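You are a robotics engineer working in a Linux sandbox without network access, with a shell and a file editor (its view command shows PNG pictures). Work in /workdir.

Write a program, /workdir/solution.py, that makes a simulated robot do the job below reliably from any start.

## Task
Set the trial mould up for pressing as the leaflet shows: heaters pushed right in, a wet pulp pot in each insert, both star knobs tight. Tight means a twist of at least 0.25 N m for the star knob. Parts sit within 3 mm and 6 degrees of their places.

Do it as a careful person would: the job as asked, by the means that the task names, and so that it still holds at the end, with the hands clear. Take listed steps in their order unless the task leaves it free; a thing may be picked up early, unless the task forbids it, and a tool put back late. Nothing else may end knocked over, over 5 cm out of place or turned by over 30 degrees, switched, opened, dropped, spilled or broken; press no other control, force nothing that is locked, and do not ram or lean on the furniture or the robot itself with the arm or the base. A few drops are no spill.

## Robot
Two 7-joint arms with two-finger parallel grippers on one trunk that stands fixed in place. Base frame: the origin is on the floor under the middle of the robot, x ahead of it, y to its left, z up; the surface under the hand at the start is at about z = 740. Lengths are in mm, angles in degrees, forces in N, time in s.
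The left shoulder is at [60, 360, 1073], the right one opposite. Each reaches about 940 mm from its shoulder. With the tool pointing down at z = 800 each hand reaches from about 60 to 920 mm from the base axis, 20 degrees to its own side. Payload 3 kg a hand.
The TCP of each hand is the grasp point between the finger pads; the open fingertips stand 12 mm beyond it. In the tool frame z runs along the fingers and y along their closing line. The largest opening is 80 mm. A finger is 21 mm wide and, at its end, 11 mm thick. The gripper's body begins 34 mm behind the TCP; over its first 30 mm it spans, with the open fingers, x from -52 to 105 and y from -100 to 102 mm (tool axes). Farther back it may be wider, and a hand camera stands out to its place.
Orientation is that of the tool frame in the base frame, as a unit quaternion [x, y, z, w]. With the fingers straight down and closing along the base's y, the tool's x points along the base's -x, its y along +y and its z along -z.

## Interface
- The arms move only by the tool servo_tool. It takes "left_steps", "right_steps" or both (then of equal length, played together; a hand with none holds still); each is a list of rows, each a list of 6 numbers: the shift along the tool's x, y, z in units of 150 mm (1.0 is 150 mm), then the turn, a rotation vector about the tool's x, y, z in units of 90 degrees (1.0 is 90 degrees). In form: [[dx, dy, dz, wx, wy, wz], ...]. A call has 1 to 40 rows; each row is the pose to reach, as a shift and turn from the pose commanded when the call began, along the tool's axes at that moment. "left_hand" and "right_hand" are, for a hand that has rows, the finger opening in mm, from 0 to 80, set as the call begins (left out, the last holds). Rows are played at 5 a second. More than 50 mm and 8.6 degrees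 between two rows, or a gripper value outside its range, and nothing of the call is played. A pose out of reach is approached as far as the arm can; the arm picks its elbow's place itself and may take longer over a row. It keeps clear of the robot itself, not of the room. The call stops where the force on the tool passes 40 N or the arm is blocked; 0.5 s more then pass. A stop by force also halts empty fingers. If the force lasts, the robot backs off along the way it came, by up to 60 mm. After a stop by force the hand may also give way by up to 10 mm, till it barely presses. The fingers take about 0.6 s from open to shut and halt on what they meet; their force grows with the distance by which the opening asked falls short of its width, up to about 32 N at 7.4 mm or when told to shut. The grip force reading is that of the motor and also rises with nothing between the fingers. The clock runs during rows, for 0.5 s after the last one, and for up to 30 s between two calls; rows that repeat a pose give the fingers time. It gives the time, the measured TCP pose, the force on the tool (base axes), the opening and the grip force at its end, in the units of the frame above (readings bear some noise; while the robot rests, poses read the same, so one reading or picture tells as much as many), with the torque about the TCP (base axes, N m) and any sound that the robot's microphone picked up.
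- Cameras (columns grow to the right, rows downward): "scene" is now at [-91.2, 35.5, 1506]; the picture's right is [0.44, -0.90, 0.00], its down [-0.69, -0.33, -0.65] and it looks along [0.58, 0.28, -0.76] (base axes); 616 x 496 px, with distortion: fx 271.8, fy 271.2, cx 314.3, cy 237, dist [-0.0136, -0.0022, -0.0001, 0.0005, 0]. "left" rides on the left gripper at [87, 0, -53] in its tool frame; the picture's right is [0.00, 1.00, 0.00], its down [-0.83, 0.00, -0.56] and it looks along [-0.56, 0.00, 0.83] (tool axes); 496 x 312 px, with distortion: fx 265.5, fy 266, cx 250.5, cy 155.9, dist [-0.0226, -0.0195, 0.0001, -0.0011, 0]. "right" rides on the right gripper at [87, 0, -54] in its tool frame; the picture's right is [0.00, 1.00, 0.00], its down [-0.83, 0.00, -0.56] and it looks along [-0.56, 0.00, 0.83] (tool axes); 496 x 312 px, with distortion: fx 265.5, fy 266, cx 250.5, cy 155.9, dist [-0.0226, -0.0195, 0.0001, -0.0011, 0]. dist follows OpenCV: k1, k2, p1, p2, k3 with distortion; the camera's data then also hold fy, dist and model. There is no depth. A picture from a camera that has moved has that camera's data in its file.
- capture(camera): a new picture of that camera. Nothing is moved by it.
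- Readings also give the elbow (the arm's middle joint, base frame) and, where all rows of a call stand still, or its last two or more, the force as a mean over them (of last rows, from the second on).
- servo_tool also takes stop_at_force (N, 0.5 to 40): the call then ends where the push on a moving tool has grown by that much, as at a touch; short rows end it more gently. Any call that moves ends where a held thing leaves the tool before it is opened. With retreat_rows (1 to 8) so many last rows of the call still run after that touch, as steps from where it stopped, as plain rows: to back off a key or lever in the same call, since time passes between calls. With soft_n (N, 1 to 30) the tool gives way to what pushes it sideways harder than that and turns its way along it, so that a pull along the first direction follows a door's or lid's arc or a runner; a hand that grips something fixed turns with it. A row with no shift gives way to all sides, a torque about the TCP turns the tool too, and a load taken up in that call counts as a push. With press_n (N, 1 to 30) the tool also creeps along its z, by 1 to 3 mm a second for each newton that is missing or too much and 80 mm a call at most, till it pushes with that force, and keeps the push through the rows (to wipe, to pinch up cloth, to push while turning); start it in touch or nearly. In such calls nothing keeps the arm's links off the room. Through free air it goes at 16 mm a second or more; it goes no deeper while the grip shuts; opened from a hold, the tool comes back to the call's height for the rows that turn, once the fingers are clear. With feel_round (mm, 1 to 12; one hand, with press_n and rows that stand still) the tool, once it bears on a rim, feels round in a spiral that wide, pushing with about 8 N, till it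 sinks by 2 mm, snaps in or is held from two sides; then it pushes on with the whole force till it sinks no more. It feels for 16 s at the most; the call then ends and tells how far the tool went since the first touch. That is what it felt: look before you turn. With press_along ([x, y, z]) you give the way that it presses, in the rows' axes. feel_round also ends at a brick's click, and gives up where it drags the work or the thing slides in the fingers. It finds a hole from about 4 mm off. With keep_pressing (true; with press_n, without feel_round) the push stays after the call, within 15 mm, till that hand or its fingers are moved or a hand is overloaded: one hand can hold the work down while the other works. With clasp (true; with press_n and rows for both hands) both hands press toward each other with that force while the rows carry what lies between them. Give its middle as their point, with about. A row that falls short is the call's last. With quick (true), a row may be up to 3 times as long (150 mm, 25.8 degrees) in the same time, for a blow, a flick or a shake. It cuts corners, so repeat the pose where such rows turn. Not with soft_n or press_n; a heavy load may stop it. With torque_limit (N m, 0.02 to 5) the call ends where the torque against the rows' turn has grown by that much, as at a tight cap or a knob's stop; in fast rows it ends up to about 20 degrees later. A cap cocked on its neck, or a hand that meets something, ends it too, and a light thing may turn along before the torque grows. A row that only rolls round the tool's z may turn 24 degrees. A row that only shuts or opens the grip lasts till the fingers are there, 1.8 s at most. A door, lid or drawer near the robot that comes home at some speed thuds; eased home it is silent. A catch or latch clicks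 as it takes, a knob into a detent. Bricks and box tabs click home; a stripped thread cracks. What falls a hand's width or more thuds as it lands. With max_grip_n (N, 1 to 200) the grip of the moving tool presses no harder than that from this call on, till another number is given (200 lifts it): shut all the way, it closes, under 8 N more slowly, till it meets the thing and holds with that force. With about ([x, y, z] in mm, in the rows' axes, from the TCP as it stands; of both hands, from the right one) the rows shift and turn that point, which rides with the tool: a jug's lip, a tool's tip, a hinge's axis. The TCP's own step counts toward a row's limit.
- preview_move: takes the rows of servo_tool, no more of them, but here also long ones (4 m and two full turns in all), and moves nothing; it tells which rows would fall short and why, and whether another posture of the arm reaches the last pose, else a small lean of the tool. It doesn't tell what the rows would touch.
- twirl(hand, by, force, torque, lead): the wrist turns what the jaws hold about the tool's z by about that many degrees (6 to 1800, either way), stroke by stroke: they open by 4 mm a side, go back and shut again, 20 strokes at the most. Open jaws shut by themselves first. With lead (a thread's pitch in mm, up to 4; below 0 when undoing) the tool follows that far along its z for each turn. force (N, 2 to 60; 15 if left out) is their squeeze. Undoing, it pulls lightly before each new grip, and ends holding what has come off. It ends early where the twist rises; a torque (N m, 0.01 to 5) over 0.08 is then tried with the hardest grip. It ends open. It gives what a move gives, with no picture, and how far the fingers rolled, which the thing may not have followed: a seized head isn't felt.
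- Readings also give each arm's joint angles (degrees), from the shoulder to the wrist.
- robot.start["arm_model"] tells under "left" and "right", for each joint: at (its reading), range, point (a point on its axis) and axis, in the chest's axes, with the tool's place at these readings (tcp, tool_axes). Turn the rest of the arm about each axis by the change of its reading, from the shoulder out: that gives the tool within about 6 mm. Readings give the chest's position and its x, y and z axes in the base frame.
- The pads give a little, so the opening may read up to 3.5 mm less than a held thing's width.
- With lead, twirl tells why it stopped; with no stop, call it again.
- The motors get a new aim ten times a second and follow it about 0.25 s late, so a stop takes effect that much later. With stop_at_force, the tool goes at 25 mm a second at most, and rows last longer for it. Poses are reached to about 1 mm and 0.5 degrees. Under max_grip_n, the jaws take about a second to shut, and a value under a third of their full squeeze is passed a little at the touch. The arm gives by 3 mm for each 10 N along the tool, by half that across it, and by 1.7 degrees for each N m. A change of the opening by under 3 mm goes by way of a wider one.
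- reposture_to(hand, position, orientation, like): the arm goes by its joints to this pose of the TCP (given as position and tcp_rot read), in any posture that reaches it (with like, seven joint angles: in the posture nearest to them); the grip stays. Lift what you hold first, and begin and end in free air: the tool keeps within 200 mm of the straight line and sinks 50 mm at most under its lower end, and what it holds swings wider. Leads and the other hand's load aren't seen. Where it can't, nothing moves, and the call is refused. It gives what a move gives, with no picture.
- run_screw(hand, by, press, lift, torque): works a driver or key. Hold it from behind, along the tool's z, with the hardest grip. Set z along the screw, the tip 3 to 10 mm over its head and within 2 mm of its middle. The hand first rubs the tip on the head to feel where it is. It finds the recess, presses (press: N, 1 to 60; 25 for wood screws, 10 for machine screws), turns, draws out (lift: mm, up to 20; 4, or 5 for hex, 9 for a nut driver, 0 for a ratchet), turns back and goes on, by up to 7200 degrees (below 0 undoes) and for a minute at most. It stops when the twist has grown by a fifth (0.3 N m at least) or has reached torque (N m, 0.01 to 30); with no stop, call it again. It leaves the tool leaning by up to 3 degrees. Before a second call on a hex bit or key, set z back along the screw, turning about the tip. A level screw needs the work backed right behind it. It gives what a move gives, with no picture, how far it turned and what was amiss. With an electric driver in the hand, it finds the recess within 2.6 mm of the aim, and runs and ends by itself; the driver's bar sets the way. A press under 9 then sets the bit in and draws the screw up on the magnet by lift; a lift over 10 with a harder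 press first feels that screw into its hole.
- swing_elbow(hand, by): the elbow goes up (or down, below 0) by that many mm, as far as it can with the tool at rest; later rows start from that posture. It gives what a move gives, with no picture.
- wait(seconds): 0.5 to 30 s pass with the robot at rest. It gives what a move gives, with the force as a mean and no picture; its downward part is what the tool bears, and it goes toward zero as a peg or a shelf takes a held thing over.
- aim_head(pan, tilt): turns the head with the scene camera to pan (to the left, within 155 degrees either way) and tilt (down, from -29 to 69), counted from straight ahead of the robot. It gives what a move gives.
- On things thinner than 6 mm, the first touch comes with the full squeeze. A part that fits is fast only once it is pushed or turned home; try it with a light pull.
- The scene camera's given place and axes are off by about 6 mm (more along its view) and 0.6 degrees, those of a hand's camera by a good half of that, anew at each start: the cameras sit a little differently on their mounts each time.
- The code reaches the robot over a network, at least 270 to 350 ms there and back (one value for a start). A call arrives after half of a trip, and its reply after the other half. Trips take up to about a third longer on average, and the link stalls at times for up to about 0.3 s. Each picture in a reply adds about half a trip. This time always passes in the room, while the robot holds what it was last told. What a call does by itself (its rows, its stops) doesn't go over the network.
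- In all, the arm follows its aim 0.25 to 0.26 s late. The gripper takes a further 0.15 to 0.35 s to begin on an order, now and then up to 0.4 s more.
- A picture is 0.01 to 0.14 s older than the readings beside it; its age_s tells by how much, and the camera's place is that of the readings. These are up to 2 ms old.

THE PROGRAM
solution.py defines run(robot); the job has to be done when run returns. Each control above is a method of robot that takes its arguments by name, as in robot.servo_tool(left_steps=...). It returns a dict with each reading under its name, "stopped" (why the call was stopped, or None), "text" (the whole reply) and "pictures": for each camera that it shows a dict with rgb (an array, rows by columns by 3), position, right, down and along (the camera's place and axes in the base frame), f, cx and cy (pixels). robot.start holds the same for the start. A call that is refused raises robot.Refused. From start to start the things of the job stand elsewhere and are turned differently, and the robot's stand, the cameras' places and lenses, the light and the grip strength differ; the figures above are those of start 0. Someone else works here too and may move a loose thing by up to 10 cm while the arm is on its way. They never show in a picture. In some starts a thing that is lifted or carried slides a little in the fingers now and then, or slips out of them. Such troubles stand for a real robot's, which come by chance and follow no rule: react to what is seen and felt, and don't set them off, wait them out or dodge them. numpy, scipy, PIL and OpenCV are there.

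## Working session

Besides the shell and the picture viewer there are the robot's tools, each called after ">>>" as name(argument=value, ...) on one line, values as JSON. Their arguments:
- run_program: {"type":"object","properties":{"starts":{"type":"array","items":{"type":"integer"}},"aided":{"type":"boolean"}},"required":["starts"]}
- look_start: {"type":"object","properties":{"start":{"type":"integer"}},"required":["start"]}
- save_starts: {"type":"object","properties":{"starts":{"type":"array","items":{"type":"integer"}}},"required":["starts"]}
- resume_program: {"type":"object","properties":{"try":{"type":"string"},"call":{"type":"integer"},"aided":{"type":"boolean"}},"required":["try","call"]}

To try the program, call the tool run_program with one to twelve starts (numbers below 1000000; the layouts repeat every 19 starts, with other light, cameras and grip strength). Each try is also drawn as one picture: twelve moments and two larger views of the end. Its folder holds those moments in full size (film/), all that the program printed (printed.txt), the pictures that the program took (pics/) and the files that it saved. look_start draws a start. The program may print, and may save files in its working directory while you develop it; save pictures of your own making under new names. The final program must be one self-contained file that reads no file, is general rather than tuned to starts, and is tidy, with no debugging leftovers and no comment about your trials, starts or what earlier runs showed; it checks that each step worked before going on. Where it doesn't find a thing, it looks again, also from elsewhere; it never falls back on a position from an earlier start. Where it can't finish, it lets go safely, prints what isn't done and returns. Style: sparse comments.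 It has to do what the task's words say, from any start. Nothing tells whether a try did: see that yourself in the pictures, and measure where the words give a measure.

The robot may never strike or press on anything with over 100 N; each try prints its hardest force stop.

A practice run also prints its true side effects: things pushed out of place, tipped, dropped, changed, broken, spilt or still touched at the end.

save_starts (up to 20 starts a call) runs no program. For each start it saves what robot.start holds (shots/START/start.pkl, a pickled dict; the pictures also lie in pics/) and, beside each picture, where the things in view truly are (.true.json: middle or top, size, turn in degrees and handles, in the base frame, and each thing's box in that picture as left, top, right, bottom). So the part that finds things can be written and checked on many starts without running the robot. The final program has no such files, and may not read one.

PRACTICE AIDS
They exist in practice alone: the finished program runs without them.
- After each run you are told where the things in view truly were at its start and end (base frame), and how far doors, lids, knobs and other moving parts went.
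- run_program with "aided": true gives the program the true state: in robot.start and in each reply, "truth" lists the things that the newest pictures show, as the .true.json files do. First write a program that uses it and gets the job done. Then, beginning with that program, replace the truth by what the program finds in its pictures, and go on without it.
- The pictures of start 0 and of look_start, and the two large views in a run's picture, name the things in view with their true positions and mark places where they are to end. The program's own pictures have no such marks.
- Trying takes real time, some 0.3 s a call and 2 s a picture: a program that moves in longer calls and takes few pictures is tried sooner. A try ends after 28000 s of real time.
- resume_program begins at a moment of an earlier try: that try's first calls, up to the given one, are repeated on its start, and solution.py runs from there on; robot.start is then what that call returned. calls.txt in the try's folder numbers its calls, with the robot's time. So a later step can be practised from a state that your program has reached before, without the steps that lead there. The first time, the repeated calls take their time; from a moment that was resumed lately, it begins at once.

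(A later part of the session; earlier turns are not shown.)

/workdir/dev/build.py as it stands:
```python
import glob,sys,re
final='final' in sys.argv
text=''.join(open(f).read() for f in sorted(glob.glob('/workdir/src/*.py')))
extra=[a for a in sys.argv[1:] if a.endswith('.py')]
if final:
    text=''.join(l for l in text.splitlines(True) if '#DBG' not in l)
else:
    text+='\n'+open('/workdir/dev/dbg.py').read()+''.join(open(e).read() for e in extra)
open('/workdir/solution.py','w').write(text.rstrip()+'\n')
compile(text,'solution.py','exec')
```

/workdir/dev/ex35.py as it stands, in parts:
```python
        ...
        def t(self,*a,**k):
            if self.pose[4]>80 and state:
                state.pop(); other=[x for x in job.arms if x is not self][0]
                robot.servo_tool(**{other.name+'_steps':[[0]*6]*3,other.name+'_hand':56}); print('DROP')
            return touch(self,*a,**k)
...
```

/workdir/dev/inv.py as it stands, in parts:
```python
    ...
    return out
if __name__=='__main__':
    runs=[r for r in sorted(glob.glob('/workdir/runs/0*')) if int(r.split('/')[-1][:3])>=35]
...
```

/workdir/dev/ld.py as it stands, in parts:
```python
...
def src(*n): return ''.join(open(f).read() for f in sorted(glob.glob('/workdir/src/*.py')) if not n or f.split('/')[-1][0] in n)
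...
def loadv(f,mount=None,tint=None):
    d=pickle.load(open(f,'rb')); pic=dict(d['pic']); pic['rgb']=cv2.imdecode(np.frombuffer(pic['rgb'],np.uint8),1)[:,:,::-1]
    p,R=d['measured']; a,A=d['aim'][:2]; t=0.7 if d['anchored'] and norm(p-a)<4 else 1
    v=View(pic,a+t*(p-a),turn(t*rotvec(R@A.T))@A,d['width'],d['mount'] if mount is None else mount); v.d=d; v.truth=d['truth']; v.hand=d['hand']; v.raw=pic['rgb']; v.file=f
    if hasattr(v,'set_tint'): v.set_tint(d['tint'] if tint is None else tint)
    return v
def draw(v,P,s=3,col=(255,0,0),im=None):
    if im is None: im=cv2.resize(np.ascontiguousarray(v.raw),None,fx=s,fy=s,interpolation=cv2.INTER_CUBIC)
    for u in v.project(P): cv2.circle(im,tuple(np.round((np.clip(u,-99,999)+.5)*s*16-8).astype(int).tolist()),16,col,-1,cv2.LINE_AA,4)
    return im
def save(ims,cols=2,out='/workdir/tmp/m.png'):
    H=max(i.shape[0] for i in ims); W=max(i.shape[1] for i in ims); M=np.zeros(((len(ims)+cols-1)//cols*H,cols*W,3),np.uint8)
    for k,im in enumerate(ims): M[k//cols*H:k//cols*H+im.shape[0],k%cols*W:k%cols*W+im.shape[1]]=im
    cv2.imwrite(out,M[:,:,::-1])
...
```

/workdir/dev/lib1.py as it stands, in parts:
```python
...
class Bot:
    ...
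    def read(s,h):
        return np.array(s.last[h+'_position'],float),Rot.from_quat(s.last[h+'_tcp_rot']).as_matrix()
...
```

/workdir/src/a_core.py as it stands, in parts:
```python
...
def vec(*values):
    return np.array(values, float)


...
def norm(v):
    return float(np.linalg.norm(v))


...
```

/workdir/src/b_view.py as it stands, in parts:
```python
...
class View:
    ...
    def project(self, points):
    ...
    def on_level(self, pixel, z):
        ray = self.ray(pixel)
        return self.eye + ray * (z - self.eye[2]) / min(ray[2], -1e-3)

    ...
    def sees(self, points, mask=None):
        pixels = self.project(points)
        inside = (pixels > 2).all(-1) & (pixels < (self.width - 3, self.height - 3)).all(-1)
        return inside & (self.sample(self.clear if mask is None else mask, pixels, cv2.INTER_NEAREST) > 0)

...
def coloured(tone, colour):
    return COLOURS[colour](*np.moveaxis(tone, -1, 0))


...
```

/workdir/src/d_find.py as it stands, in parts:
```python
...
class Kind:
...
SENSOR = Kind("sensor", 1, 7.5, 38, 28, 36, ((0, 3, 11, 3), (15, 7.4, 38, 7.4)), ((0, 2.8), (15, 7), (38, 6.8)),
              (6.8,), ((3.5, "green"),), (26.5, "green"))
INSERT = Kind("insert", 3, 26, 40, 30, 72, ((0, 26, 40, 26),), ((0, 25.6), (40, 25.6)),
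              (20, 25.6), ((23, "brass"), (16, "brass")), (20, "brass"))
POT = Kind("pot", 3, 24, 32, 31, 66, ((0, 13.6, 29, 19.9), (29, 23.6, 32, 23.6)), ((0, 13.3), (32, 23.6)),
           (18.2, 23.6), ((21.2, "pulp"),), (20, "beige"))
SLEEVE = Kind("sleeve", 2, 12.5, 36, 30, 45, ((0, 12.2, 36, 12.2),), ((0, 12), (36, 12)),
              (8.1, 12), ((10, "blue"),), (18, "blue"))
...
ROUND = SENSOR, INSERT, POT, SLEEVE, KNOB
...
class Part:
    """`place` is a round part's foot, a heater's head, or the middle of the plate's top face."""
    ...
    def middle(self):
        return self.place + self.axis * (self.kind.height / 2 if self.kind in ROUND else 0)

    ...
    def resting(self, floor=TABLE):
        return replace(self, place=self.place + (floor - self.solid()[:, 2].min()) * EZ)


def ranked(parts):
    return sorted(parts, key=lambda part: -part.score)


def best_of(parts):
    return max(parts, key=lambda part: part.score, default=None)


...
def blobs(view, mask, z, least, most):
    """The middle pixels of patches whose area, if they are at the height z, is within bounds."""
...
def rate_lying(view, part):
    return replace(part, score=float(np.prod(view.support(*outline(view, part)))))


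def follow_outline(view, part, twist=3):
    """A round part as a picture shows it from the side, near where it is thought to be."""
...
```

>>> run_program(starts=[0,1,3,5], aided=true)

```text
start 0: the program ran to its end; ended at 962 s after 234 calls; force stops 0; side effects: none; picture: runs/063_start0/film.png
truly, at the start (base frame, mm): cartridge heater middle [463.0, 113.0, 764.0], turned -87.0 degrees; cavity insert middle [333.0, 572.0, 760.0], turned 122.0 degrees; wet pulp pot middle [496.0, 511.0, 756.0], turned 90.0 degrees; cartridge heater middle [466.0, 55.0, 764.0], turned -87.0 degrees; cavity insert middle [416.0, 480.0, 760.0], turned -67.0 degrees; wet pulp pot middle [544.0, 593.0, 756.0], turned -65.0 degrees; cartridge heater middle [469.0, -3.0, 764.0], turned -87.0 degrees; cavity insert middle [381.0, 657.0, 760.0], turned -101.0 degrees; wet pulp pot middle [494.0, 688.0, 756.0], turned -79.0 degrees; heat sensor middle [548.0, 98.0, 759.0], turned 91.0 degrees; punch plate middle [697.0, 592.0, 760.0], turned -90.0 degrees; stop sleeve middle [603.0, 135.0, 758.0], turned -39.0 degrees; stop sleeve middle [359.0, 182.0, 758.0], turned -174.0 degrees; star knob middle [748.0, -55.0, 749.0], turned 158.0 degrees; star knob middle [571.0, -83.0, 749.0], turned 114.0 degrees; white sensor block middle [445.0, -110.0, 749.0], turned -90.0 degrees
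truly, at the end (base frame, mm): cartridge heater middle [463.0, 113.0, 764.0], turned -87.0 degrees; cavity insert middle [333.0, 572.0, 760.0], turned 122.0 degrees; wet pulp pot middle [496.0, 511.0, 756.0], turned 90.0 degrees; cartridge heater middle [466.0, 55.0, 764.0], turned -87.0 degrees; cavity insert middle [410.0, 535.0, 760.0], turned -66.0 degrees; wet pulp pot middle [544.0, 593.0, 756.0], turned -65.0 degrees; cartridge heater middle [469.0, -3.0, 764.0], turned -87.0 degrees; cavity insert middle [381.0, 657.0, 760.0], turned -101.0 degrees; wet pulp pot middle [494.0, 688.0, 756.0], turned -79.0 degrees; heat sensor middle [548.0, 98.0, 759.0], turned 91.0 degrees; punch plate middle [555.0, 300.0, 818.0], turned -90.0 degrees; stop sleeve middle [555.0, 410.0, 810.0], turned 91.0 degrees; stop sleeve middle [555.0, 190.0, 810.0], turned -174.0 degrees; star knob middle [555.0, 190.0, 846.0], turned 179.0 degrees; star knob middle [555.0, 410.0, 846.0], turned 12.0 degrees; white plate rest middle [620.0, 600.0, 758.0], turned -90.0 degrees
flipped 235.7
sleeve None 269.1
sleeve None 310.2
punch plate None 342.6
star knob None 623.4
star knob None 956.3
leave None

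start 1: the program ran to its end; ended at 1287 s after 416 calls; force stops 1, the hardest at 40 N; side effects: none; picture: runs/063_start1/film.png
truly, at the start (base frame, mm): cartridge heater middle [536.0, -7.0, 764.0], turned -55.0 degrees; cavity insert middle [461.0, 432.0, 760.0], turned -23.0 degrees; wet pulp pot middle [475.0, 312.0, 756.0], turned -50.0 degrees; cartridge heater middle [569.0, -55.0, 764.0], turned -55.0 degrees; cavity insert middle [460.0, 507.0, 760.0], turned -90.0 degrees; wet pulp pot middle [571.0, 420.0, 756.0], turned -58.0 degrees; cartridge heater middle [603.0, -102.0, 764.0], turned -55.0 degrees; cavity insert middle [431.0, 596.0, 760.0], turned -33.0 degrees; wet pulp pot middle [552.0, 627.0, 756.0], turned -67.0 degrees; heat sensor middle [432.0, 161.0, 759.0], turned 98.0 degrees; punch plate middle [630.0, 637.0, 758.0], turned -82.0 degrees; stop sleeve middle [494.0, 167.0, 758.0], turned 18.0 degrees; stop sleeve middle [741.0, -95.0, 758.0], turned 96.0 degrees; star knob middle [574.0, -259.0, 749.0], turned -144.0 degrees; star knob middle [827.0, -118.0, 749.0], turned -69.0 degrees; mould base middle [605.0, 200.0, 794.0], turned -90.0 degrees
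truly, at the end (base frame, mm): cartridge heater middle [536.0, -7.0, 764.0], turned -55.0 degrees; cavity insert middle [461.0, 432.0, 760.0], turned -23.0 degrees; wet pulp pot middle [475.0, 312.0, 756.0], turned -50.0 degrees; cartridge heater middle [569.0, -55.0, 764.0], turned -55.0 degrees; cavity insert middle [460.0, 507.0, 760.0], turned -90.0 degrees; wet pulp pot middle [571.0, 420.0, 756.0], turned -58.0 degrees; cartridge heater middle [603.0, -102.0, 764.0], turned -55.0 degrees; cavity insert middle [431.0, 596.0, 760.0], turned -33.0 degrees; wet pulp pot middle [552.0, 627.0, 756.0], turned -67.0 degrees; heat sensor middle [432.0, 161.0, 759.0], turned 98.0 degrees; punch plate middle [605.0, 200.0, 818.0], turned -90.0 degrees; stop sleeve middle [605.0, 90.0, 810.0], turned 99.0 degrees; stop sleeve middle [605.0, 310.0, 810.0], turned -47.0 degrees; star knob middle [534.0, -107.0, 759.0], turned -41.0 degrees; star knob middle [605.0, 90.0, 846.0], turned -47.0 degrees; white sensor block middle [495.0, -210.0, 749.0], turned -90.0 degrees
flipped 237.8
sleeve None 272.7
sleeve None 373.9
punch plate None 441.5
DROP
Setback: the other hand can't take the star knob.
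  at 504 
star knob None 898.7
Setback: no star knob is seen.
  at 899 
Setback: no star knob is seen.
  at 971 
Setback: no star knob is seen.
  at 1049 
Setback: no star knob is seen.
  at 1128 
Setback: no star knob is seen.
  at 1204 
Setback: no star knob is seen.
  at 1280 
star knob no star knob is seen 1279.6
leave None

start 3: the program ran to its end; ended at 976 s after 240 calls; force stops 0; side effects: none; picture: runs/063_start3/film.png
truly, at the start (base frame, mm): cartridge heater middle [483.0, -67.0, 764.0], turned -78.0 degrees; cavity insert middle [481.0, 271.0, 760.0], turned -104.0 degrees; wet pulp pot middle [583.0, 384.0, 756.0], turned -114.0 degrees; cartridge heater middle [495.0, -124.0, 764.0], turned -78.0 degrees; cavity insert middle [446.0, 394.0, 760.0], turned -72.0 degrees; wet pulp pot middle [559.0, 461.0, 756.0], turned -91.0 degrees; cartridge heater middle [507.0, -181.0, 764.0], turned -78.0 degrees; cavity insert middle [421.0, 474.0, 760.0], turned -80.0 degrees; wet pulp pot middle [548.0, 538.0, 756.0], turned -68.0 degrees; heat sensor middle [743.0, -175.0, 759.0], turned 164.0 degrees; punch plate middle [640.0, 647.0, 760.0], turned -10.0 degrees; stop sleeve middle [519.0, 13.0, 758.0], turned -99.0 degrees; stop sleeve middle [393.0, -63.0, 758.0], turned -131.0 degrees; star knob middle [625.0, -294.0, 749.0], turned -106.0 degrees; star knob middle [671.0, -104.0, 749.0], turned -169.0 degrees; mould base middle [605.0, 150.0, 794.0], turned -90.0 degrees
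truly, at the end (base frame, mm): cartridge heater middle [483.0, -67.0, 764.0], turned -78.0 degrees; cavity insert middle [481.0, 271.0, 760.0], turned -104.0 degrees; wet pulp pot middle [583.0, 384.0, 756.0], turned -114.0 degrees; cartridge heater middle [495.0, -124.0, 764.0], turned -78.0 degrees; cavity insert middle [446.0, 394.0, 760.0], turned -72.0 degrees; wet pulp pot middle [559.0, 461.0, 756.0], turned -91.0 degrees; cartridge heater middle [507.0, -181.0, 764.0], turned -78.0 degrees; cavity insert middle [421.0, 474.0, 760.0], turned -80.0 degrees; wet pulp pot middle [548.0, 538.0, 756.0], turned -68.0 degrees; heat sensor middle [743.0, -175.0, 759.0], turned 164.0 degrees; punch plate middle [605.0, 150.0, 818.0], turned -90.0 degrees; stop sleeve middle [604.0, 260.0, 810.0], turned 132.0 degrees; stop sleeve middle [605.0, 40.0, 810.0], turned 177.0 degrees; star knob middle [605.0, 260.0, 846.0], turned 111.0 degrees; star knob middle [605.0, 40.0, 846.0], turned 179.0 degrees; white sensor block middle [495.0, -260.0, 749.0], turned -90.0 degrees
flipped 233.9
sleeve None 271.1
sleeve None 307.2
punch plate None 345.8
star knob None 633.6
star knob None 970.6
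leave None

start 5: the program ran to its end; ended at 1113 s after 298 calls; force stops 0; side effects: none; picture: runs/063_start5/film.png
truly, at the start (base frame, mm): cartridge heater middle [423.0, 38.0, 764.0], turned -100.0 degrees; cavity insert middle [411.0, 327.0, 760.0], turned 149.0 degrees; wet pulp pot middle [489.0, 440.0, 756.0], turned -82.0 degrees; cartridge heater middle [413.0, -19.0, 764.0], turned -100.0 degrees; cavity insert middle [394.0, 445.0, 760.0], turned 118.0 degrees; wet pulp pot middle [564.0, 476.0, 756.0], turned -117.0 degrees; cartridge heater middle [403.0, -76.0, 764.0], turned -100.0 degrees; cavity insert middle [381.0, 635.0, 760.0], turned -178.0 degrees; wet pulp pot middle [579.0, 602.0, 756.0], turned 9.0 degrees; heat sensor middle [673.0, 96.0, 759.0], turned 75.0 degrees; punch plate middle [707.0, 523.0, 759.0], turned 80.0 degrees; stop sleeve middle [518.0, 70.0, 758.0], turned 26.0 degrees; stop sleeve middle [380.0, 170.0, 758.0], turned 42.0 degrees; star knob middle [615.0, -72.0, 749.0], turned 93.0 degrees; star knob middle [659.0, -144.0, 749.0], turned 132.0 degrees; mould base middle [555.0, 250.0, 794.0], turned -90.0 degrees
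truly, at the end (base frame, mm): cartridge heater middle [423.0, 38.0, 764.0], turned -100.0 degrees; cavity insert middle [411.0, 327.0, 760.0], turned 149.0 degrees; wet pulp pot middle [489.0, 440.0, 756.0], turned -82.0 degrees; cartridge heater middle [413.0, -19.0, 764.0], turned -100.0 degrees; cavity insert middle [394.0, 445.0, 760.0], turned 118.0 degrees; wet pulp pot middle [564.0, 476.0, 756.0], turned -117.0 degrees; cartridge heater middle [403.0, -76.0, 764.0], turned -100.0 degrees; cavity insert middle [381.0, 635.0, 760.0], turned -178.0 degrees; wet pulp pot middle [579.0, 602.0, 756.0], turned 9.0 degrees; heat sensor middle [673.0, 96.0, 759.0], turned 75.0 degrees; punch plate middle [555.0, 250.0, 818.0], turned 90.0 degrees; stop sleeve middle [555.0, 360.0, 810.0], turned -115.0 degrees; stop sleeve middle [555.0, 140.0, 810.0], turned 43.0 degrees; star knob middle [555.0, 140.0, 846.0], turned 136.0 degrees; star knob middle [555.0, 360.0, 846.0], turned -26.0 degrees; white plate rest middle [654.0, 491.0, 758.0], turned -90.0 degrees
flipped 233.7
sleeve None 267.4
Setback: the sleeve slipped from the fingers.
  at 289 
sleeve None 408.1
punch plate None 487.0
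star knob None 776.5
star knob None 1106.3
leave None
```

```bash
cd /workdir && grep -n "limit at 40" -B6 -A4 runs/063_start1/log.txt | cut -c1-300; grep -n "SETBACK" -A8 runs/063_start1/log.txt | head -24 | cut -c1-250; python3 - <<'E'
exec(open('/workdir/dev/ld.py').read()); exec(src('a','b','c','d'))
ims=[]
for f in sorted(glob.glob('/workdir/runs/063_start1/v*.pkl'))[-40:]:
    v=loadv(f); p=vec(534,-107,759)
    if v.sees(p[None])[0] and len(ims)<8:
        u=(v.project(p)*5).astype(int); im=np.pad(draw(v,np.zeros((0,3)),5),((200,200),(200,200),(0,0)))
        ims.append(im[u[1]:u[1]+400,u[0]:u[0]+400]); print(f,[t for t in v.truth if 'knob' in t['name'] and t['centre'][2]<800])
save(ims,4)
E
```

```text
236-  M 499.2 r play<move<glide<hand_over aim [ 440. -140. 1000.] 90 0 0 d [-1.5  1.5 -0.5] r [ 0.   0.2 -0.3] F [-0.3, -0.6, -0.4] T [0.0, 0.03, -0.01] w 55.8 0.0 J [17, -14, 13, 144, 4, 49, -63] 
237-  M 504.1 l play<move<glide<hand_over aim [ 440.  140. 1000.] -90 0 0 d [-0.8  0.5 -1.4] r [ 0.  -0.5 -0.2] F [0.3, 0.3, -0.1] T [-0.01, -0.04, -0.02] w 56.0 0.1 J [26, -13, 5, 145, 1, 48, -61] 
238-SETBACK the other hand can't take the star knob
239-set down star knob [408.     0.   753.79 -90.     0.     0.  ] [408.     0.01 740.  ] -90.0 0.0
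240-  M 506.1 l anchor<travel<set_down<free_hands aim [ 440.  140. 1000.] -90 0 0 d [ 0.4  0.2 -0.3] r [-0.   0.2 -0.3] F [0.3, 0.9, -0.1] T [0.0, 0.02, 0.0] w 56.0 0.1 J [26, -13, 4, 145, 1, 48, -61] 
241-  M 509.6 l play<move<travel<set_down aim [408.    0.  798.8] -90 0 0 d [2.2 1.3 0.5] r [ 0.   0.  -0.3] F [-0.2, 0.3, -0.6] T [0.02, 0.01, 0.01] w 56.0 0.0 J [35, 23, 10, 136, -10, 22, -37] 
242:  M 513.7 l play<touch<t<set_down aim [408.    0.  747.8] -90 0 0 d [ 1.3 -0.   4.4] r [ 0.   0.  -0.3] F [-1.5, -0.1, -0.3] T [-0.01, 0.01, 0.03] w 56.0 0.1 J [37, 30, 7, 134, -12, 16, -35] ['stopped in row 17 (left hand): the force on the tool passed its limit at 40 N (the readings are from af
243-  M 515.1 l play<set_fingers<release<set_down aim [409.3  -0.  752.2] -90 -0 0 d [0. 0. 0.] r [ 0.  0. -0.] F [-0.3, 1.0, 0.3] T [-0.01, 0.01, 0.01] w 55.6 0.1 J [37, 30, 7, 134, -12, 16, -35] 
244-  M 516.8 l play<move<glide<set_down aim [409.3   0.  800.2] -90 0 0 d [-0.2  1.4  0.2] r [ 0.  0. -0.] F [-0.3, 0.6, 0.6] T [0.03, 0.02, 0.01] w 55.6 0.1 J [34, 22, 10, 136, -10, 22, -37] 
245-  M 517.8 l anchor<travel<park<survey aim [409.3   0.  800.2] -90 0 0 d [0.  0.1 0.4] r [ 0.   0.2 -0. ] F [0.6, 0.6, -0.3] T [0.03, 0.05, -0.04] w 55.6 0.1 J [34, 23, 10, 136, -10, 22, -37] 
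246-  M 524.4 l play<move<travel<park aim [392. 650. 980.] -0 0 0 d [ 0.2  1.9 -0.7] r [-0.2 -0.2 -0.1] F [-0.3, 0.9, 0.1] T [-0.01, 0.01, 0.0] w 55.6 0.2 J [-16, -12, -25, 146, -7, 45, -37] 
238:SETBACK the other hand can't take the star knob
239-set down star knob [408.     0.   753.79 -90.     0.     0.  ] [408.     0.01 740.  ] -90.0 0.0
240-  M 506.1 l anchor<travel<set_down<free_hands aim [ 440.  140. 1000.] -90 0 0 d [ 0.4  0.2 -0.3] r [-0.   0.2 -0.3] F [0.3, 0.9, -0.1] T [0.0, 0.02, 0.0] w 56.0 0.1 J [26, -13, 4, 145, 1, 48, -61] 
241-  M 509.6 l play<move<travel<set_down aim [408.    0.  798.8] -90 0 0 d [2.2 1.3 0.5] r [ 0.   0.  -0.3] F [-0.2, 0.3, -0.6] T [0.02, 0.01, 0.01] w 56.0 0.0 J [35, 23, 10, 136, -10, 22, -37] 
242-  M 513.7 l play<touch<t<set_down aim [408.    0.  747.8] -90 0 0 d [ 1.3 -0.   4.4] r [ 0.   0.  -0.3] F [-1.5, -0.1, -0.3] T [-0.01, 0.01, 0.03] w 56.0 0.1 J [37, 30, 7, 134, -12, 16, -35] ['stopped in row 17 (left hand): the force on the tool 
243-  M 515.1 l play<set_fingers<release<set_down aim [409.3  -0.  752.2] -90 -0 0 d [0. 0. 0.] r [ 0.  0. -0.] F [-0.3, 1.0, 0.3] T [-0.01, 0.01, 0.01] w 55.6 0.1 J [37, 30, 7, 134, -12, 16, -35] 
244-  M 516.8 l play<move<glide<set_down aim [409.3   0.  800.2] -90 0 0 d [-0.2  1.4  0.2] r [ 0.  0. -0.] F [-0.3, 0.6, 0.6] T [0.03, 0.02, 0.01] w 55.6 0.1 J [34, 22, 10, 136, -10, 22, -37] 
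245-  M 517.8 l anchor<travel<park<survey aim [409.3   0.  800.2] -90 0 0 d [0.  0.1 0.4] r [ 0.   0.2 -0. ] F [0.6, 0.6, -0.3] T [0.03, 0.05, -0.04] w 55.6 0.1 J [34, 23, 10, 136, -10, 22, -37] 
246-  M 524.4 l play<move<travel<park aim [392. 650. 980.] -0 0 0 d [ 0.2  1.9 -0.7] r [-0.2 -0.2 -0.1] F [-0.3, 0.9, 0.1] T [-0.01, 0.01, 0.0] w 55.6 0.2 J [-16, -12, -25, 146, -7, 45, -37] 
--
348:SETBACK no star knob is seen
349-  M 900.5 l anchor<survey<advance<persist aim [392. 650. 980.] -0 0 0 d [-0.4 -0.1  0.7] r [0.1 0.3 0.1] F [-0.2, -0.2, -0.1] T [0.0, -0.01, 0.02] w 55.8 0.0 J [-22, -11, -19, 145, -6, 46, -37] 
350-  M 906.6 r play<move<travel<park aim [ 400. -500.  980.] -0 0 0 d [-1.3 -0.2 -0.9] r [ 0.1 -0.   0. ] F [-0.7, -0.4, 0.0] T [-0.02, 0.01, 0.0] w 79.6 0.0 J [-16, -24, -7, 158, -4, 46, -20] 
351-  M 907.6 r anchor<survey<advance<persist aim [ 400. -500.  980.] -0 0 0 d [ 0.4 -0.5  0.7] r [ 0.1 -0.   0.1] F [0.0, -0.2, -0.2] T [0.01, 0.04, 0.0] w 79.6 0.1 J [-16, -24, -7, 158, -4, 46, -20] 
352-  M 911.7 l survey<advance<persist aim [381.9 260.  977.2] 0 -34 0 d [-1.4  1.2  2.8] r [ 0.1  0.1 -0. ] F [-0.2, -0.7, -0.7] T [0.0, -0.01, -0.02] w 79.7 0.1 J [1, -8, 12, 141, 9, 81, 8] 
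353-  P v068
354-  M 911.7 r survey<advance<persist aim [ 381.9 -340.   977.2] 0 -34 0 d [0.  0.1 1.5] r [-0.1 -0.   0. ] F [-0.3, -0.2, -0.6] T [-0.01, 0.03, 0.02] w 79.6 0.1 J [-6, -10, 8, 143, 2, 81, 1] 
355-  P v069
356-  M 915.1 l survey<advance<persist aim [517.4 260.  985.9] 0 -24 0 d [-0.7  0.6  1.2] r [ 0.2  0.  -0. ] F [0.0, -0.8, 1.2] T [0.02, -0.01, -0.01] w 20.5 0.0 J [0, 6, 11, 121, 3, 76, 10] 
--
394:SETBACK no star knob is seen
395-  M 978.4 l play<move<travel<park aim [392. 650. 980.] -0 0 0 d [ 0.2  0.5 -1.3] r [-0.3  0.1  0. ] F [0.4, -0.3, -0.4] T [0.02, 0.02, 0.01] w 79.7 0.0 J [-31, -11, -10, 145, -2, 46, -39] 
396-  M 979.5 l anchor<survey<advance<persist aim [392. 650. 980.] -0 0 0 d [ 0.2  0.5 -0.1] r [-0.3  0.1  0. ] F [-0.3, -0.6, -0.1] T [-0.02, 0.03, 0.02] w 79.7 0.0 J [-31, -11, -10, 145, -2, 46, -39] 
397-  M 981.2 r anchor<survey<advance<persist aim [ 400. -500.  980.] -0 0 0 d [ 1.  -0.1 -0.1] r [0.  0.  0.2] F [0.0, -1.0, 0.1] T [0.0, 0.02, 0.0] w 20.2 0.0 J [-21, -24, -1, 158, -1, 46, -22] 
/workdir/runs/063_start1/v103.pkl [{'name': 'star knob', 'centre': [534.0, -107.0, 759.0], 'size': [37.0, 37.0, 17.0], 'yaw': -41.0, 'tilt': 90, 'foot_top_z': [739.0, 778.0]}]
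/workdir/runs/063_start1/v105.pkl [{'name': 'star knob', 'centre': [534.0, -107.0, 759.0], 'size': [37.0, 37.0, 17.0], 'yaw': -41.0, 'tilt': 90, 'foot_top_z': [739.0, 778.0]}]
/workdir/runs/063_start1/v107.pkl [{'name': 'star knob', 'centre': [534.0, -107.0, 759.0], 'size': [37.0, 37.0, 17.0], 'yaw': -41.0, 'tilt': 90, 'foot_top_z': [739.0, 778.0]}]
/workdir/runs/063_start1/v116.pkl [{'name': 'star knob', 'centre': [534.0, -107.0, 759.0], 'size': [37.0, 37.0, 17.0], 'yaw': -41.0, 'tilt': 90, 'foot_top_z': [739.0, 778.0]}]
/workdir/runs/063_start1/v118.pkl [{'name': 'star knob', 'centre': [534.0, -107.0, 759.0], 'size': [37.0, 37.0, 17.0], 'yaw': -41.0, 'tilt': 90, 'foot_top_z': [739.0, 778.0]}]
/workdir/runs/063_start1/v120.pkl [{'name': 'star knob', 'centre': [534.0, -107.0, 759.0], 'size': [37.0, 37.0, 17.0], 'yaw': -41.0, 'tilt': 90, 'foot_top_z': [739.0, 778.0]}]
/workdir/runs/063_start1/v122.pkl [{'name': 'star knob', 'centre': [534.0, -107.0, 759.0], 'size': [37.0, 37.0, 17.0], 'yaw': -41.0, 'tilt': 90, 'foot_top_z': [739.0, 778.0]}]
/workdir/runs/063_start1/v131.pkl [{'name': 'star knob', 'centre': [534.0, -107.0, 759.0], 'size': [37.0, 37.0, 17.0], 'yaw': -41.0, 'tilt': 90, 'foot_top_z': [739.0, 778.0]}]
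```

View /workdir/tmp/m.png

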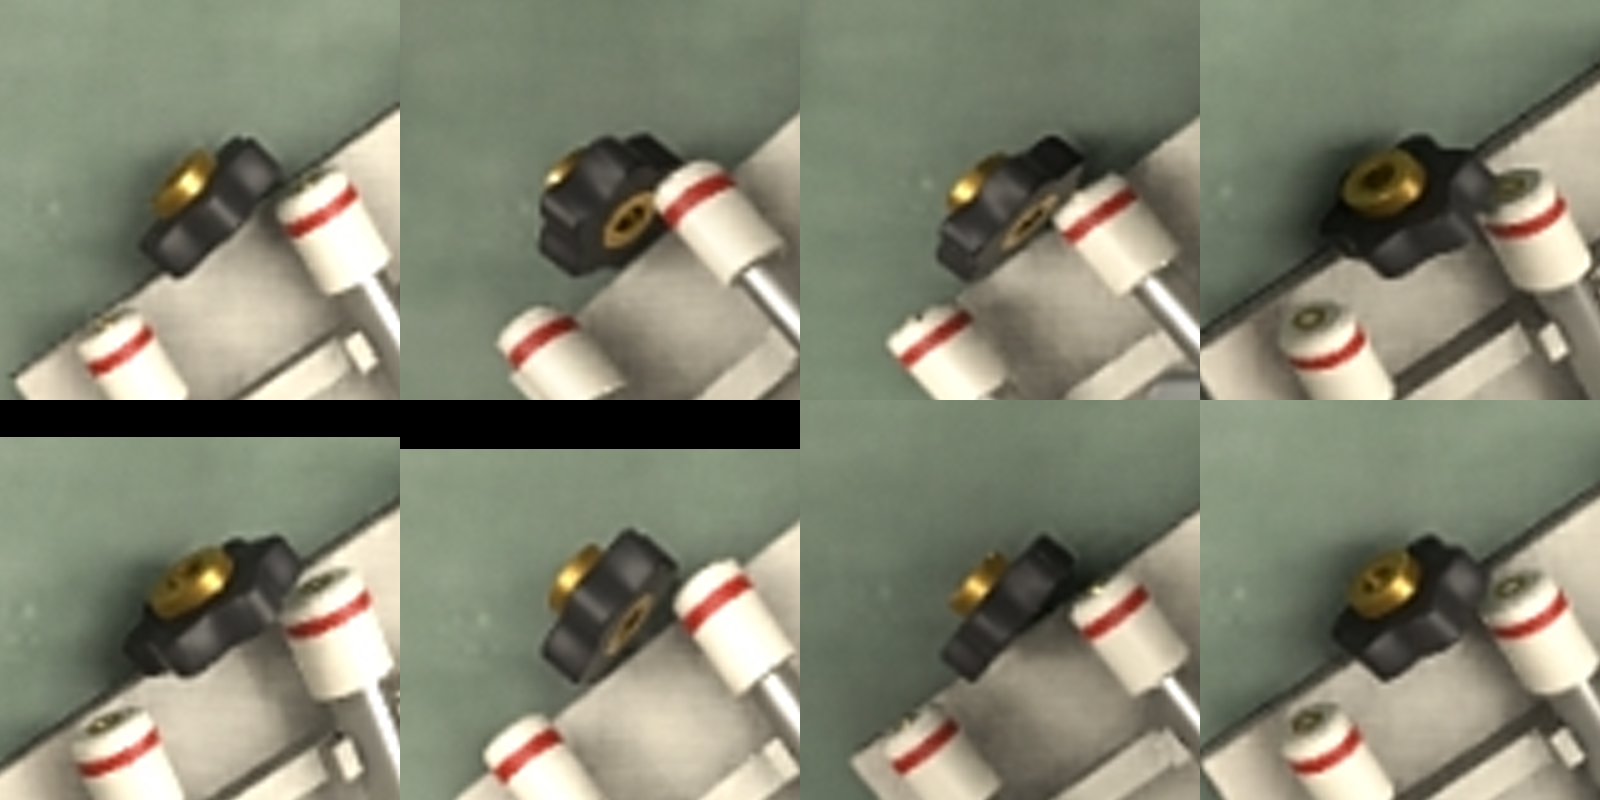

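```bash
cd /workdir && cp -r src old/src_063 && cat > dev/rim.py <<'E'
exec(open('/workdir/dev/ld.py').read()); exec(src('a','b','c','d'))
from multiprocessing import Pool
K=Kind("star knob", 2, 19, 17, 14, 56, ((0, 8.6, 4, 8.6), (8, 18, 17, 18)), ((0, 8.4), (8, 17), (17, 17)), (4.4, 8.6), ((6.5, "brass"), (13, "black")), (12,"black"))
KNOB=K; ROUND=(SENSOR,INSERT,POT,SLEEVE,K)
def one(f):
    v=loadv(f); out=[]
    tr=[t for t in v.truth or [] if 'knob' in t['name'] and 60<t['tilt']<120 and v.sees(vec(*t['centre'])[None])[0]]
    along, colour = K.body
    mask = cv2.morphologyEx(coloured(v.tone, colour).astype(np.uint8), cv2.MORPH_CLOSE, np.ones((3, 3)))
    for pixel in blobs(v, mask, 758, 300, 1400):
        def guess(yaw, pitch=90.0):
            part = Part(K, np.zeros(3), yaw, pitch).resting(740)
            body = part.place + along * part.axis
            return rate_lying(v, replace(part, place=part.place + v.on_level(pixel, body[2]) - body))
        guesses = ranked(best_of(map(guess, range(yaw, yaw + 45, 5))) for yaw in range(0, 360, 45))[:4]
        b=best_of([follow_outline(v, part, 8) for part in guesses])
        out.append((b.middle.round().tolist(),round(b.yaw),round(b.score,2)))
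    return f[-22:],[(t['centre'],t['yaw'],round(norm(vec(*t['centre'])-v.eye))) for t in tr],[o for o in out if o[2]>0.25 or any(norm(vec(*t['centre'])-o[0])<15 for t in tr)]
if __name__=='__main__':
    fs=sorted(glob.glob('/workdir/runs/063_start1/v*.pkl'))[67:107]+sorted(glob.glob('/workdir/runs/055_start6/v*.pkl'))[12:]
    for r in Pool(4).map(one,fs):
        if r[1] or r[2]: print(*r)
E
timeout 300 python3 dev/rim.py
```

```text
ns/063_start1/v068.pkl [] [([484.0, 305.0, 758.0], 144, 0.41)]
ns/063_start1/v070.pkl [] [([475.0, 322.0, 758.0], 268, 0.47), ([573.0, 423.0, 758.0], 59, 0.66), ([670.0, 430.0, 758.0], 302, 0.27)]
ns/063_start1/v071.pkl [([534.0, -107.0, 759.0], -41.0, 398)] [([524.0, -34.0, 758.0], 94, 0.27)]
ns/063_start1/v072.pkl [] [([580.0, 426.0, 758.0], 67, 0.47), ([680.0, 412.0, 758.0], 92, 0.32), ([794.0, 278.0, 758.0], 148, 0.29)]
ns/063_start1/v073.pkl [([534.0, -107.0, 759.0], -41.0, 417)] [([512.0, -488.0, 758.0], 166, 0.28), ([618.0, -109.0, 758.0], 116, 0.38)]
ns/063_start1/v074.pkl [] [([551.0, 637.0, 758.0], 267, 0.52), ([577.0, 409.0, 758.0], 135, 0.59), ([667.0, 613.0, 758.0], 272, 0.27), ([678.0, 441.0, 758.0], 99, 0.32)]
ns/063_start1/v075.pkl [([534.0, -107.0, 759.0], -41.0, 352)] [([533.0, -108.0, 758.0], 50, 0.59), ([611.0, 73.0, 758.0], 86, 0.34), ([610.0, 91.0, 758.0], 274, 0.35)]
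ns/063_start1/v076.pkl [] [([490.0, 299.0, 758.0], 159, 0.45), ([564.0, 628.0, 758.0], 174, 0.52), ([576.0, 415.0, 758.0], 310, 0.61)]
ns/063_start1/v077.pkl [([534.0, -107.0, 759.0], -41.0, 332)] [([495.0, -178.0, 758.0], 260, 0.29), ([538.0, 3.0, 758.0], 122, 0.5), ([569.0, -42.0, 758.0], 133, 0.42)]
ns/063_start1/v079.pkl [] [([477.0, -205.0, 758.0], 175, 0.27)]
ns/063_start1/v080.pkl [] [([568.0, 404.0, 758.0], 85, 0.42), ([606.0, 287.0, 758.0], 280, 0.29)]
ns/063_start1/v082.pkl [] [([583.0, 409.0, 758.0], 137, 0.41), ([628.0, 226.0, 758.0], 153, 0.34)]
ns/063_start1/v083.pkl [] [([483.0, 303.0, 758.0], 117, 0.54)]
ns/063_start1/v085.pkl [] [([486.0, 300.0, 758.0], 141, 0.42), ([570.0, 639.0, 758.0], 178, 0.33), ([581.0, 428.0, 758.0], 225, 0.38)]
ns/063_start1/v086.pkl [([534.0, -107.0, 759.0], -41.0, 352)] [([621.0, -107.0, 758.0], 109, 0.4)]
ns/063_start1/v087.pkl [] [([553.0, 626.0, 758.0], 95, 0.31), ([601.0, 327.0, 758.0], 84, 0.31), ([695.0, 420.0, 758.0], 253, 0.36)]
ns/063_start1/v088.pkl [([534.0, -107.0, 759.0], -41.0, 374)] [([527.0, -30.0, 758.0], 113, 0.26), ([546.0, -96.0, 758.0], 177, 0.27), ([577.0, -12.0, 758.0], 35, 0.28), ([617.0, -105.0, 758.0], 126, 0.41), ([616.0, -52.0, 758.0], 41, 0.31)]
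ns/063_start1/v089.pkl [] [([546.0, 611.0, 758.0], 82, 0.41), ([571.0, 415.0, 758.0], 266, 0.66)]
ns/063_start1/v090.pkl [([534.0, -107.0, 759.0], -41.0, 381)] [([532.0, -107.0, 758.0], 48, 0.57), ([615.0, 70.0, 758.0], 101, 0.36), ([784.0, 143.0, 758.0], 273, 0.35), ([802.0, 275.0, 758.0], 1, 0.37)]
ns/063_start1/v091.pkl [] [([562.0, 621.0, 758.0], 149, 0.54)]
ns/063_start1/v092.pkl [([534.0, -107.0, 759.0], -41.0, 358)] [([550.0, 153.0, 758.0], 179, 0.37)]
ns/063_start1/v095.pkl [] [([569.0, 403.0, 758.0], 86, 0.44), ([825.0, 246.0, 758.0], 332, 0.27), ([605.0, 236.0, 758.0], 40, 0.38), ([533.0, 23.0, 758.0], 231, 0.32)]
ns/063_start1/v096.pkl [] [([828.0, 265.0, 758.0], 304, 0.28), ([587.0, 256.0, 758.0], -1, 0.29)]
ns/063_start1/v097.pkl [] [([577.0, 411.0, 758.0], 123, 0.35)]
ns/063_start1/v100.pkl [] [([480.0, 302.0, 758.0], 297, 0.48), ([556.0, 631.0, 758.0], 56, 0.46), ([580.0, 418.0, 758.0], 359, 0.56)]
ns/063_start1/v101.pkl [([534.0, -107.0, 759.0], -41.0, 345)] [([529.0, -87.0, 758.0], -2, 0.3), ([555.0, -20.0, 758.0], 114, 0.33), ([616.0, -67.0, 758.0], 27, 0.26)]
ns/063_start1/v102.pkl [] [([475.0, 299.0, 758.0], 101, 0.47), ([552.0, 630.0, 758.0], 86, 0.69), ([582.0, 406.0, 758.0], 126, 0.42), ([559.0, 159.0, 758.0], 3, 0.3), ([665.0, 611.0, 758.0], 269, 0.26)]
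ns/063_start1/v103.pkl [([534.0, -107.0, 759.0], -41.0, 351)] [([466.0, -429.0, 758.0], 166, 0.29), ([496.0, -459.0, 758.0], 5, 0.27), ([533.0, -109.0, 758.0], 58, 0.42), ([578.0, -4.0, 758.0], 229, 0.3), ([614.0, -98.0, 758.0], 299, 0.45), ([716.0, -428.0, 758.0], -3, 0.36)]
ns/063_start1/v104.pkl [] [([476.0, 829.0, 758.0], 21, 0.29), ([557.0, 617.0, 758.0], 119, 0.56), ([573.0, 412.0, 758.0], 288, 0.35), ([667.0, 631.0, 758.0], 110, 0.31)]
ns/063_start1/v105.pkl [([534.0, -107.0, 759.0], -41.0, 409)] [([545.0, 4.0, 758.0], 108, 0.36), ([555.0, 170.0, 758.0], 180, 0.31), ([586.0, 135.0, 758.0], 0, 0.28), ([586.0, 208.0, 758.0], 3, 0.29), ([591.0, 282.0, 758.0], 159, 0.27)]
ns/063_start1/v106.pkl [] [([559.0, 623.0, 758.0], 326, 0.6), ([585.0, 409.0, 758.0], 320, 0.35)]
ns/063_start1/v107.pkl [([534.0, -107.0, 759.0], -41.0, 404)] []
ns/055_start6/v013.pkl [] [([645.0, -10.0, 758.0], 81, 0.33)]
ns/055_start6/v015.pkl [] [([605.0, 209.0, 758.0], 358, 0.45), ([739.0, 61.0, 758.0], 319, 0.33)]
ns/055_start6/v018.pkl [] [([579.0, 539.0, 758.0], 29, 0.28)]
ns/055_start6/v022.pkl [] [([746.0, 54.0, 758.0], 96, 0.29)]
ns/055_start6/v027.pkl [([538.0, 1039.0, 561.0], -81.0, 729)] []
ns/055_start6/v028.pkl [] [([658.0, 429.0, 758.0], 180, 0.29), ([576.0, 732.0, 758.0], 265, 0.32)]
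ns/055_start6/v029.pkl [] [([556.0, 482.0, 758.0], 86, 0.4)]
ns/055_start6/v030.pkl [] [([658.0, 443.0, 758.0], 176, 0.32)]
```

```bash
cd /workdir && python3 dev/build.py final && diff old/final_060.py solution.py; grep -c DBG solution.py; grep -n "open(\|pickle\|truth" solution.py; python3 -m pyflakes solution.py 2>/dev/null; cp solution.py old/final_064.py
```

```text
409a410
>     boss_up: bool = False  # a knob lying on its face
505a507,514
> def boss_shows(view, knob):
>     """Whether a knob's brass stands proud, as it does on its underside only."""
>     top, toward = knob.place + KNOB.height * EZ, bearing(view.eye - knob.place)
>     wall = view.project(np.array([top + KNOB.rims[1] * heading(toward + a) - 2.5 * EZ for a in range(-36, 37, 9)]))
>     near, far = (np.median(view.sample(view.tone, pixels) @ (0, 1, -1)) for pixels in (wall, 2 * view.project(top) - wall))
>     return near - far > 0.5
> 
> 
1358a1368
> MEETING = vec(440, 0, 1000)
1548a1559
>             seen.boss_up = part.kind is KNOB and boss_shows(view, seen)
1625a1637,1664
>     def hand_over(self, giver):
>         """Turns a knob over: the other hand takes it from the far side, with its fingers crosswise."""
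>         def stance(arm, gap, lean=90):
>             return np.r_[MEETING + gap * arm.side * EY, -90 * arm.side, lean, lean * (0.5 - 0.2 * arm.side)]
> 
>         grasp = giver.load
>         taker = next(arm for arm in self.arms if arm is not giver)
>         self.travel(giver, stance(giver, 140, 0))
>         self.travel(taker, stance(taker, 140, 0), KNOB.opening)
>         try:
>             for arm in giver, taker:
>                 arm.anchor()
>                 arm.glide(stance(arm, 50 * (arm is taker)))
>             face = giver.best_position() + giver.axes @ grasp.offset
>             target = face + (KNOB.height - KNOB.grip) * taker.axes[:, 2]
>             taker.glide(target - 30 * taker.axes[:, 2])
>             taker.touch(target, 6)
>             if norm(taker.position - target) > 4 or not taker.grip(grasp):
>                 raise Setback("the other hand can't take the star knob")
>             taker.load = Grasp(Part(KNOB, -KNOB.grip * EZ), np.zeros(6), 0)
>             giver.release()
>         finally:
>             for lean in (90, 0):
>                 for arm in sorted(self.arms, key=lambda arm: bool(arm.load)):
>                     arm.adopt_reading()
>                     arm.glide(stance(arm, 140 - lean, lean))
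>         return self.engage(taker)
> 
1629a1669,1670
>             if arm.load.part.boss_up and not arm.load.level:
>                 arm = self.hand_over(arm)
0
```

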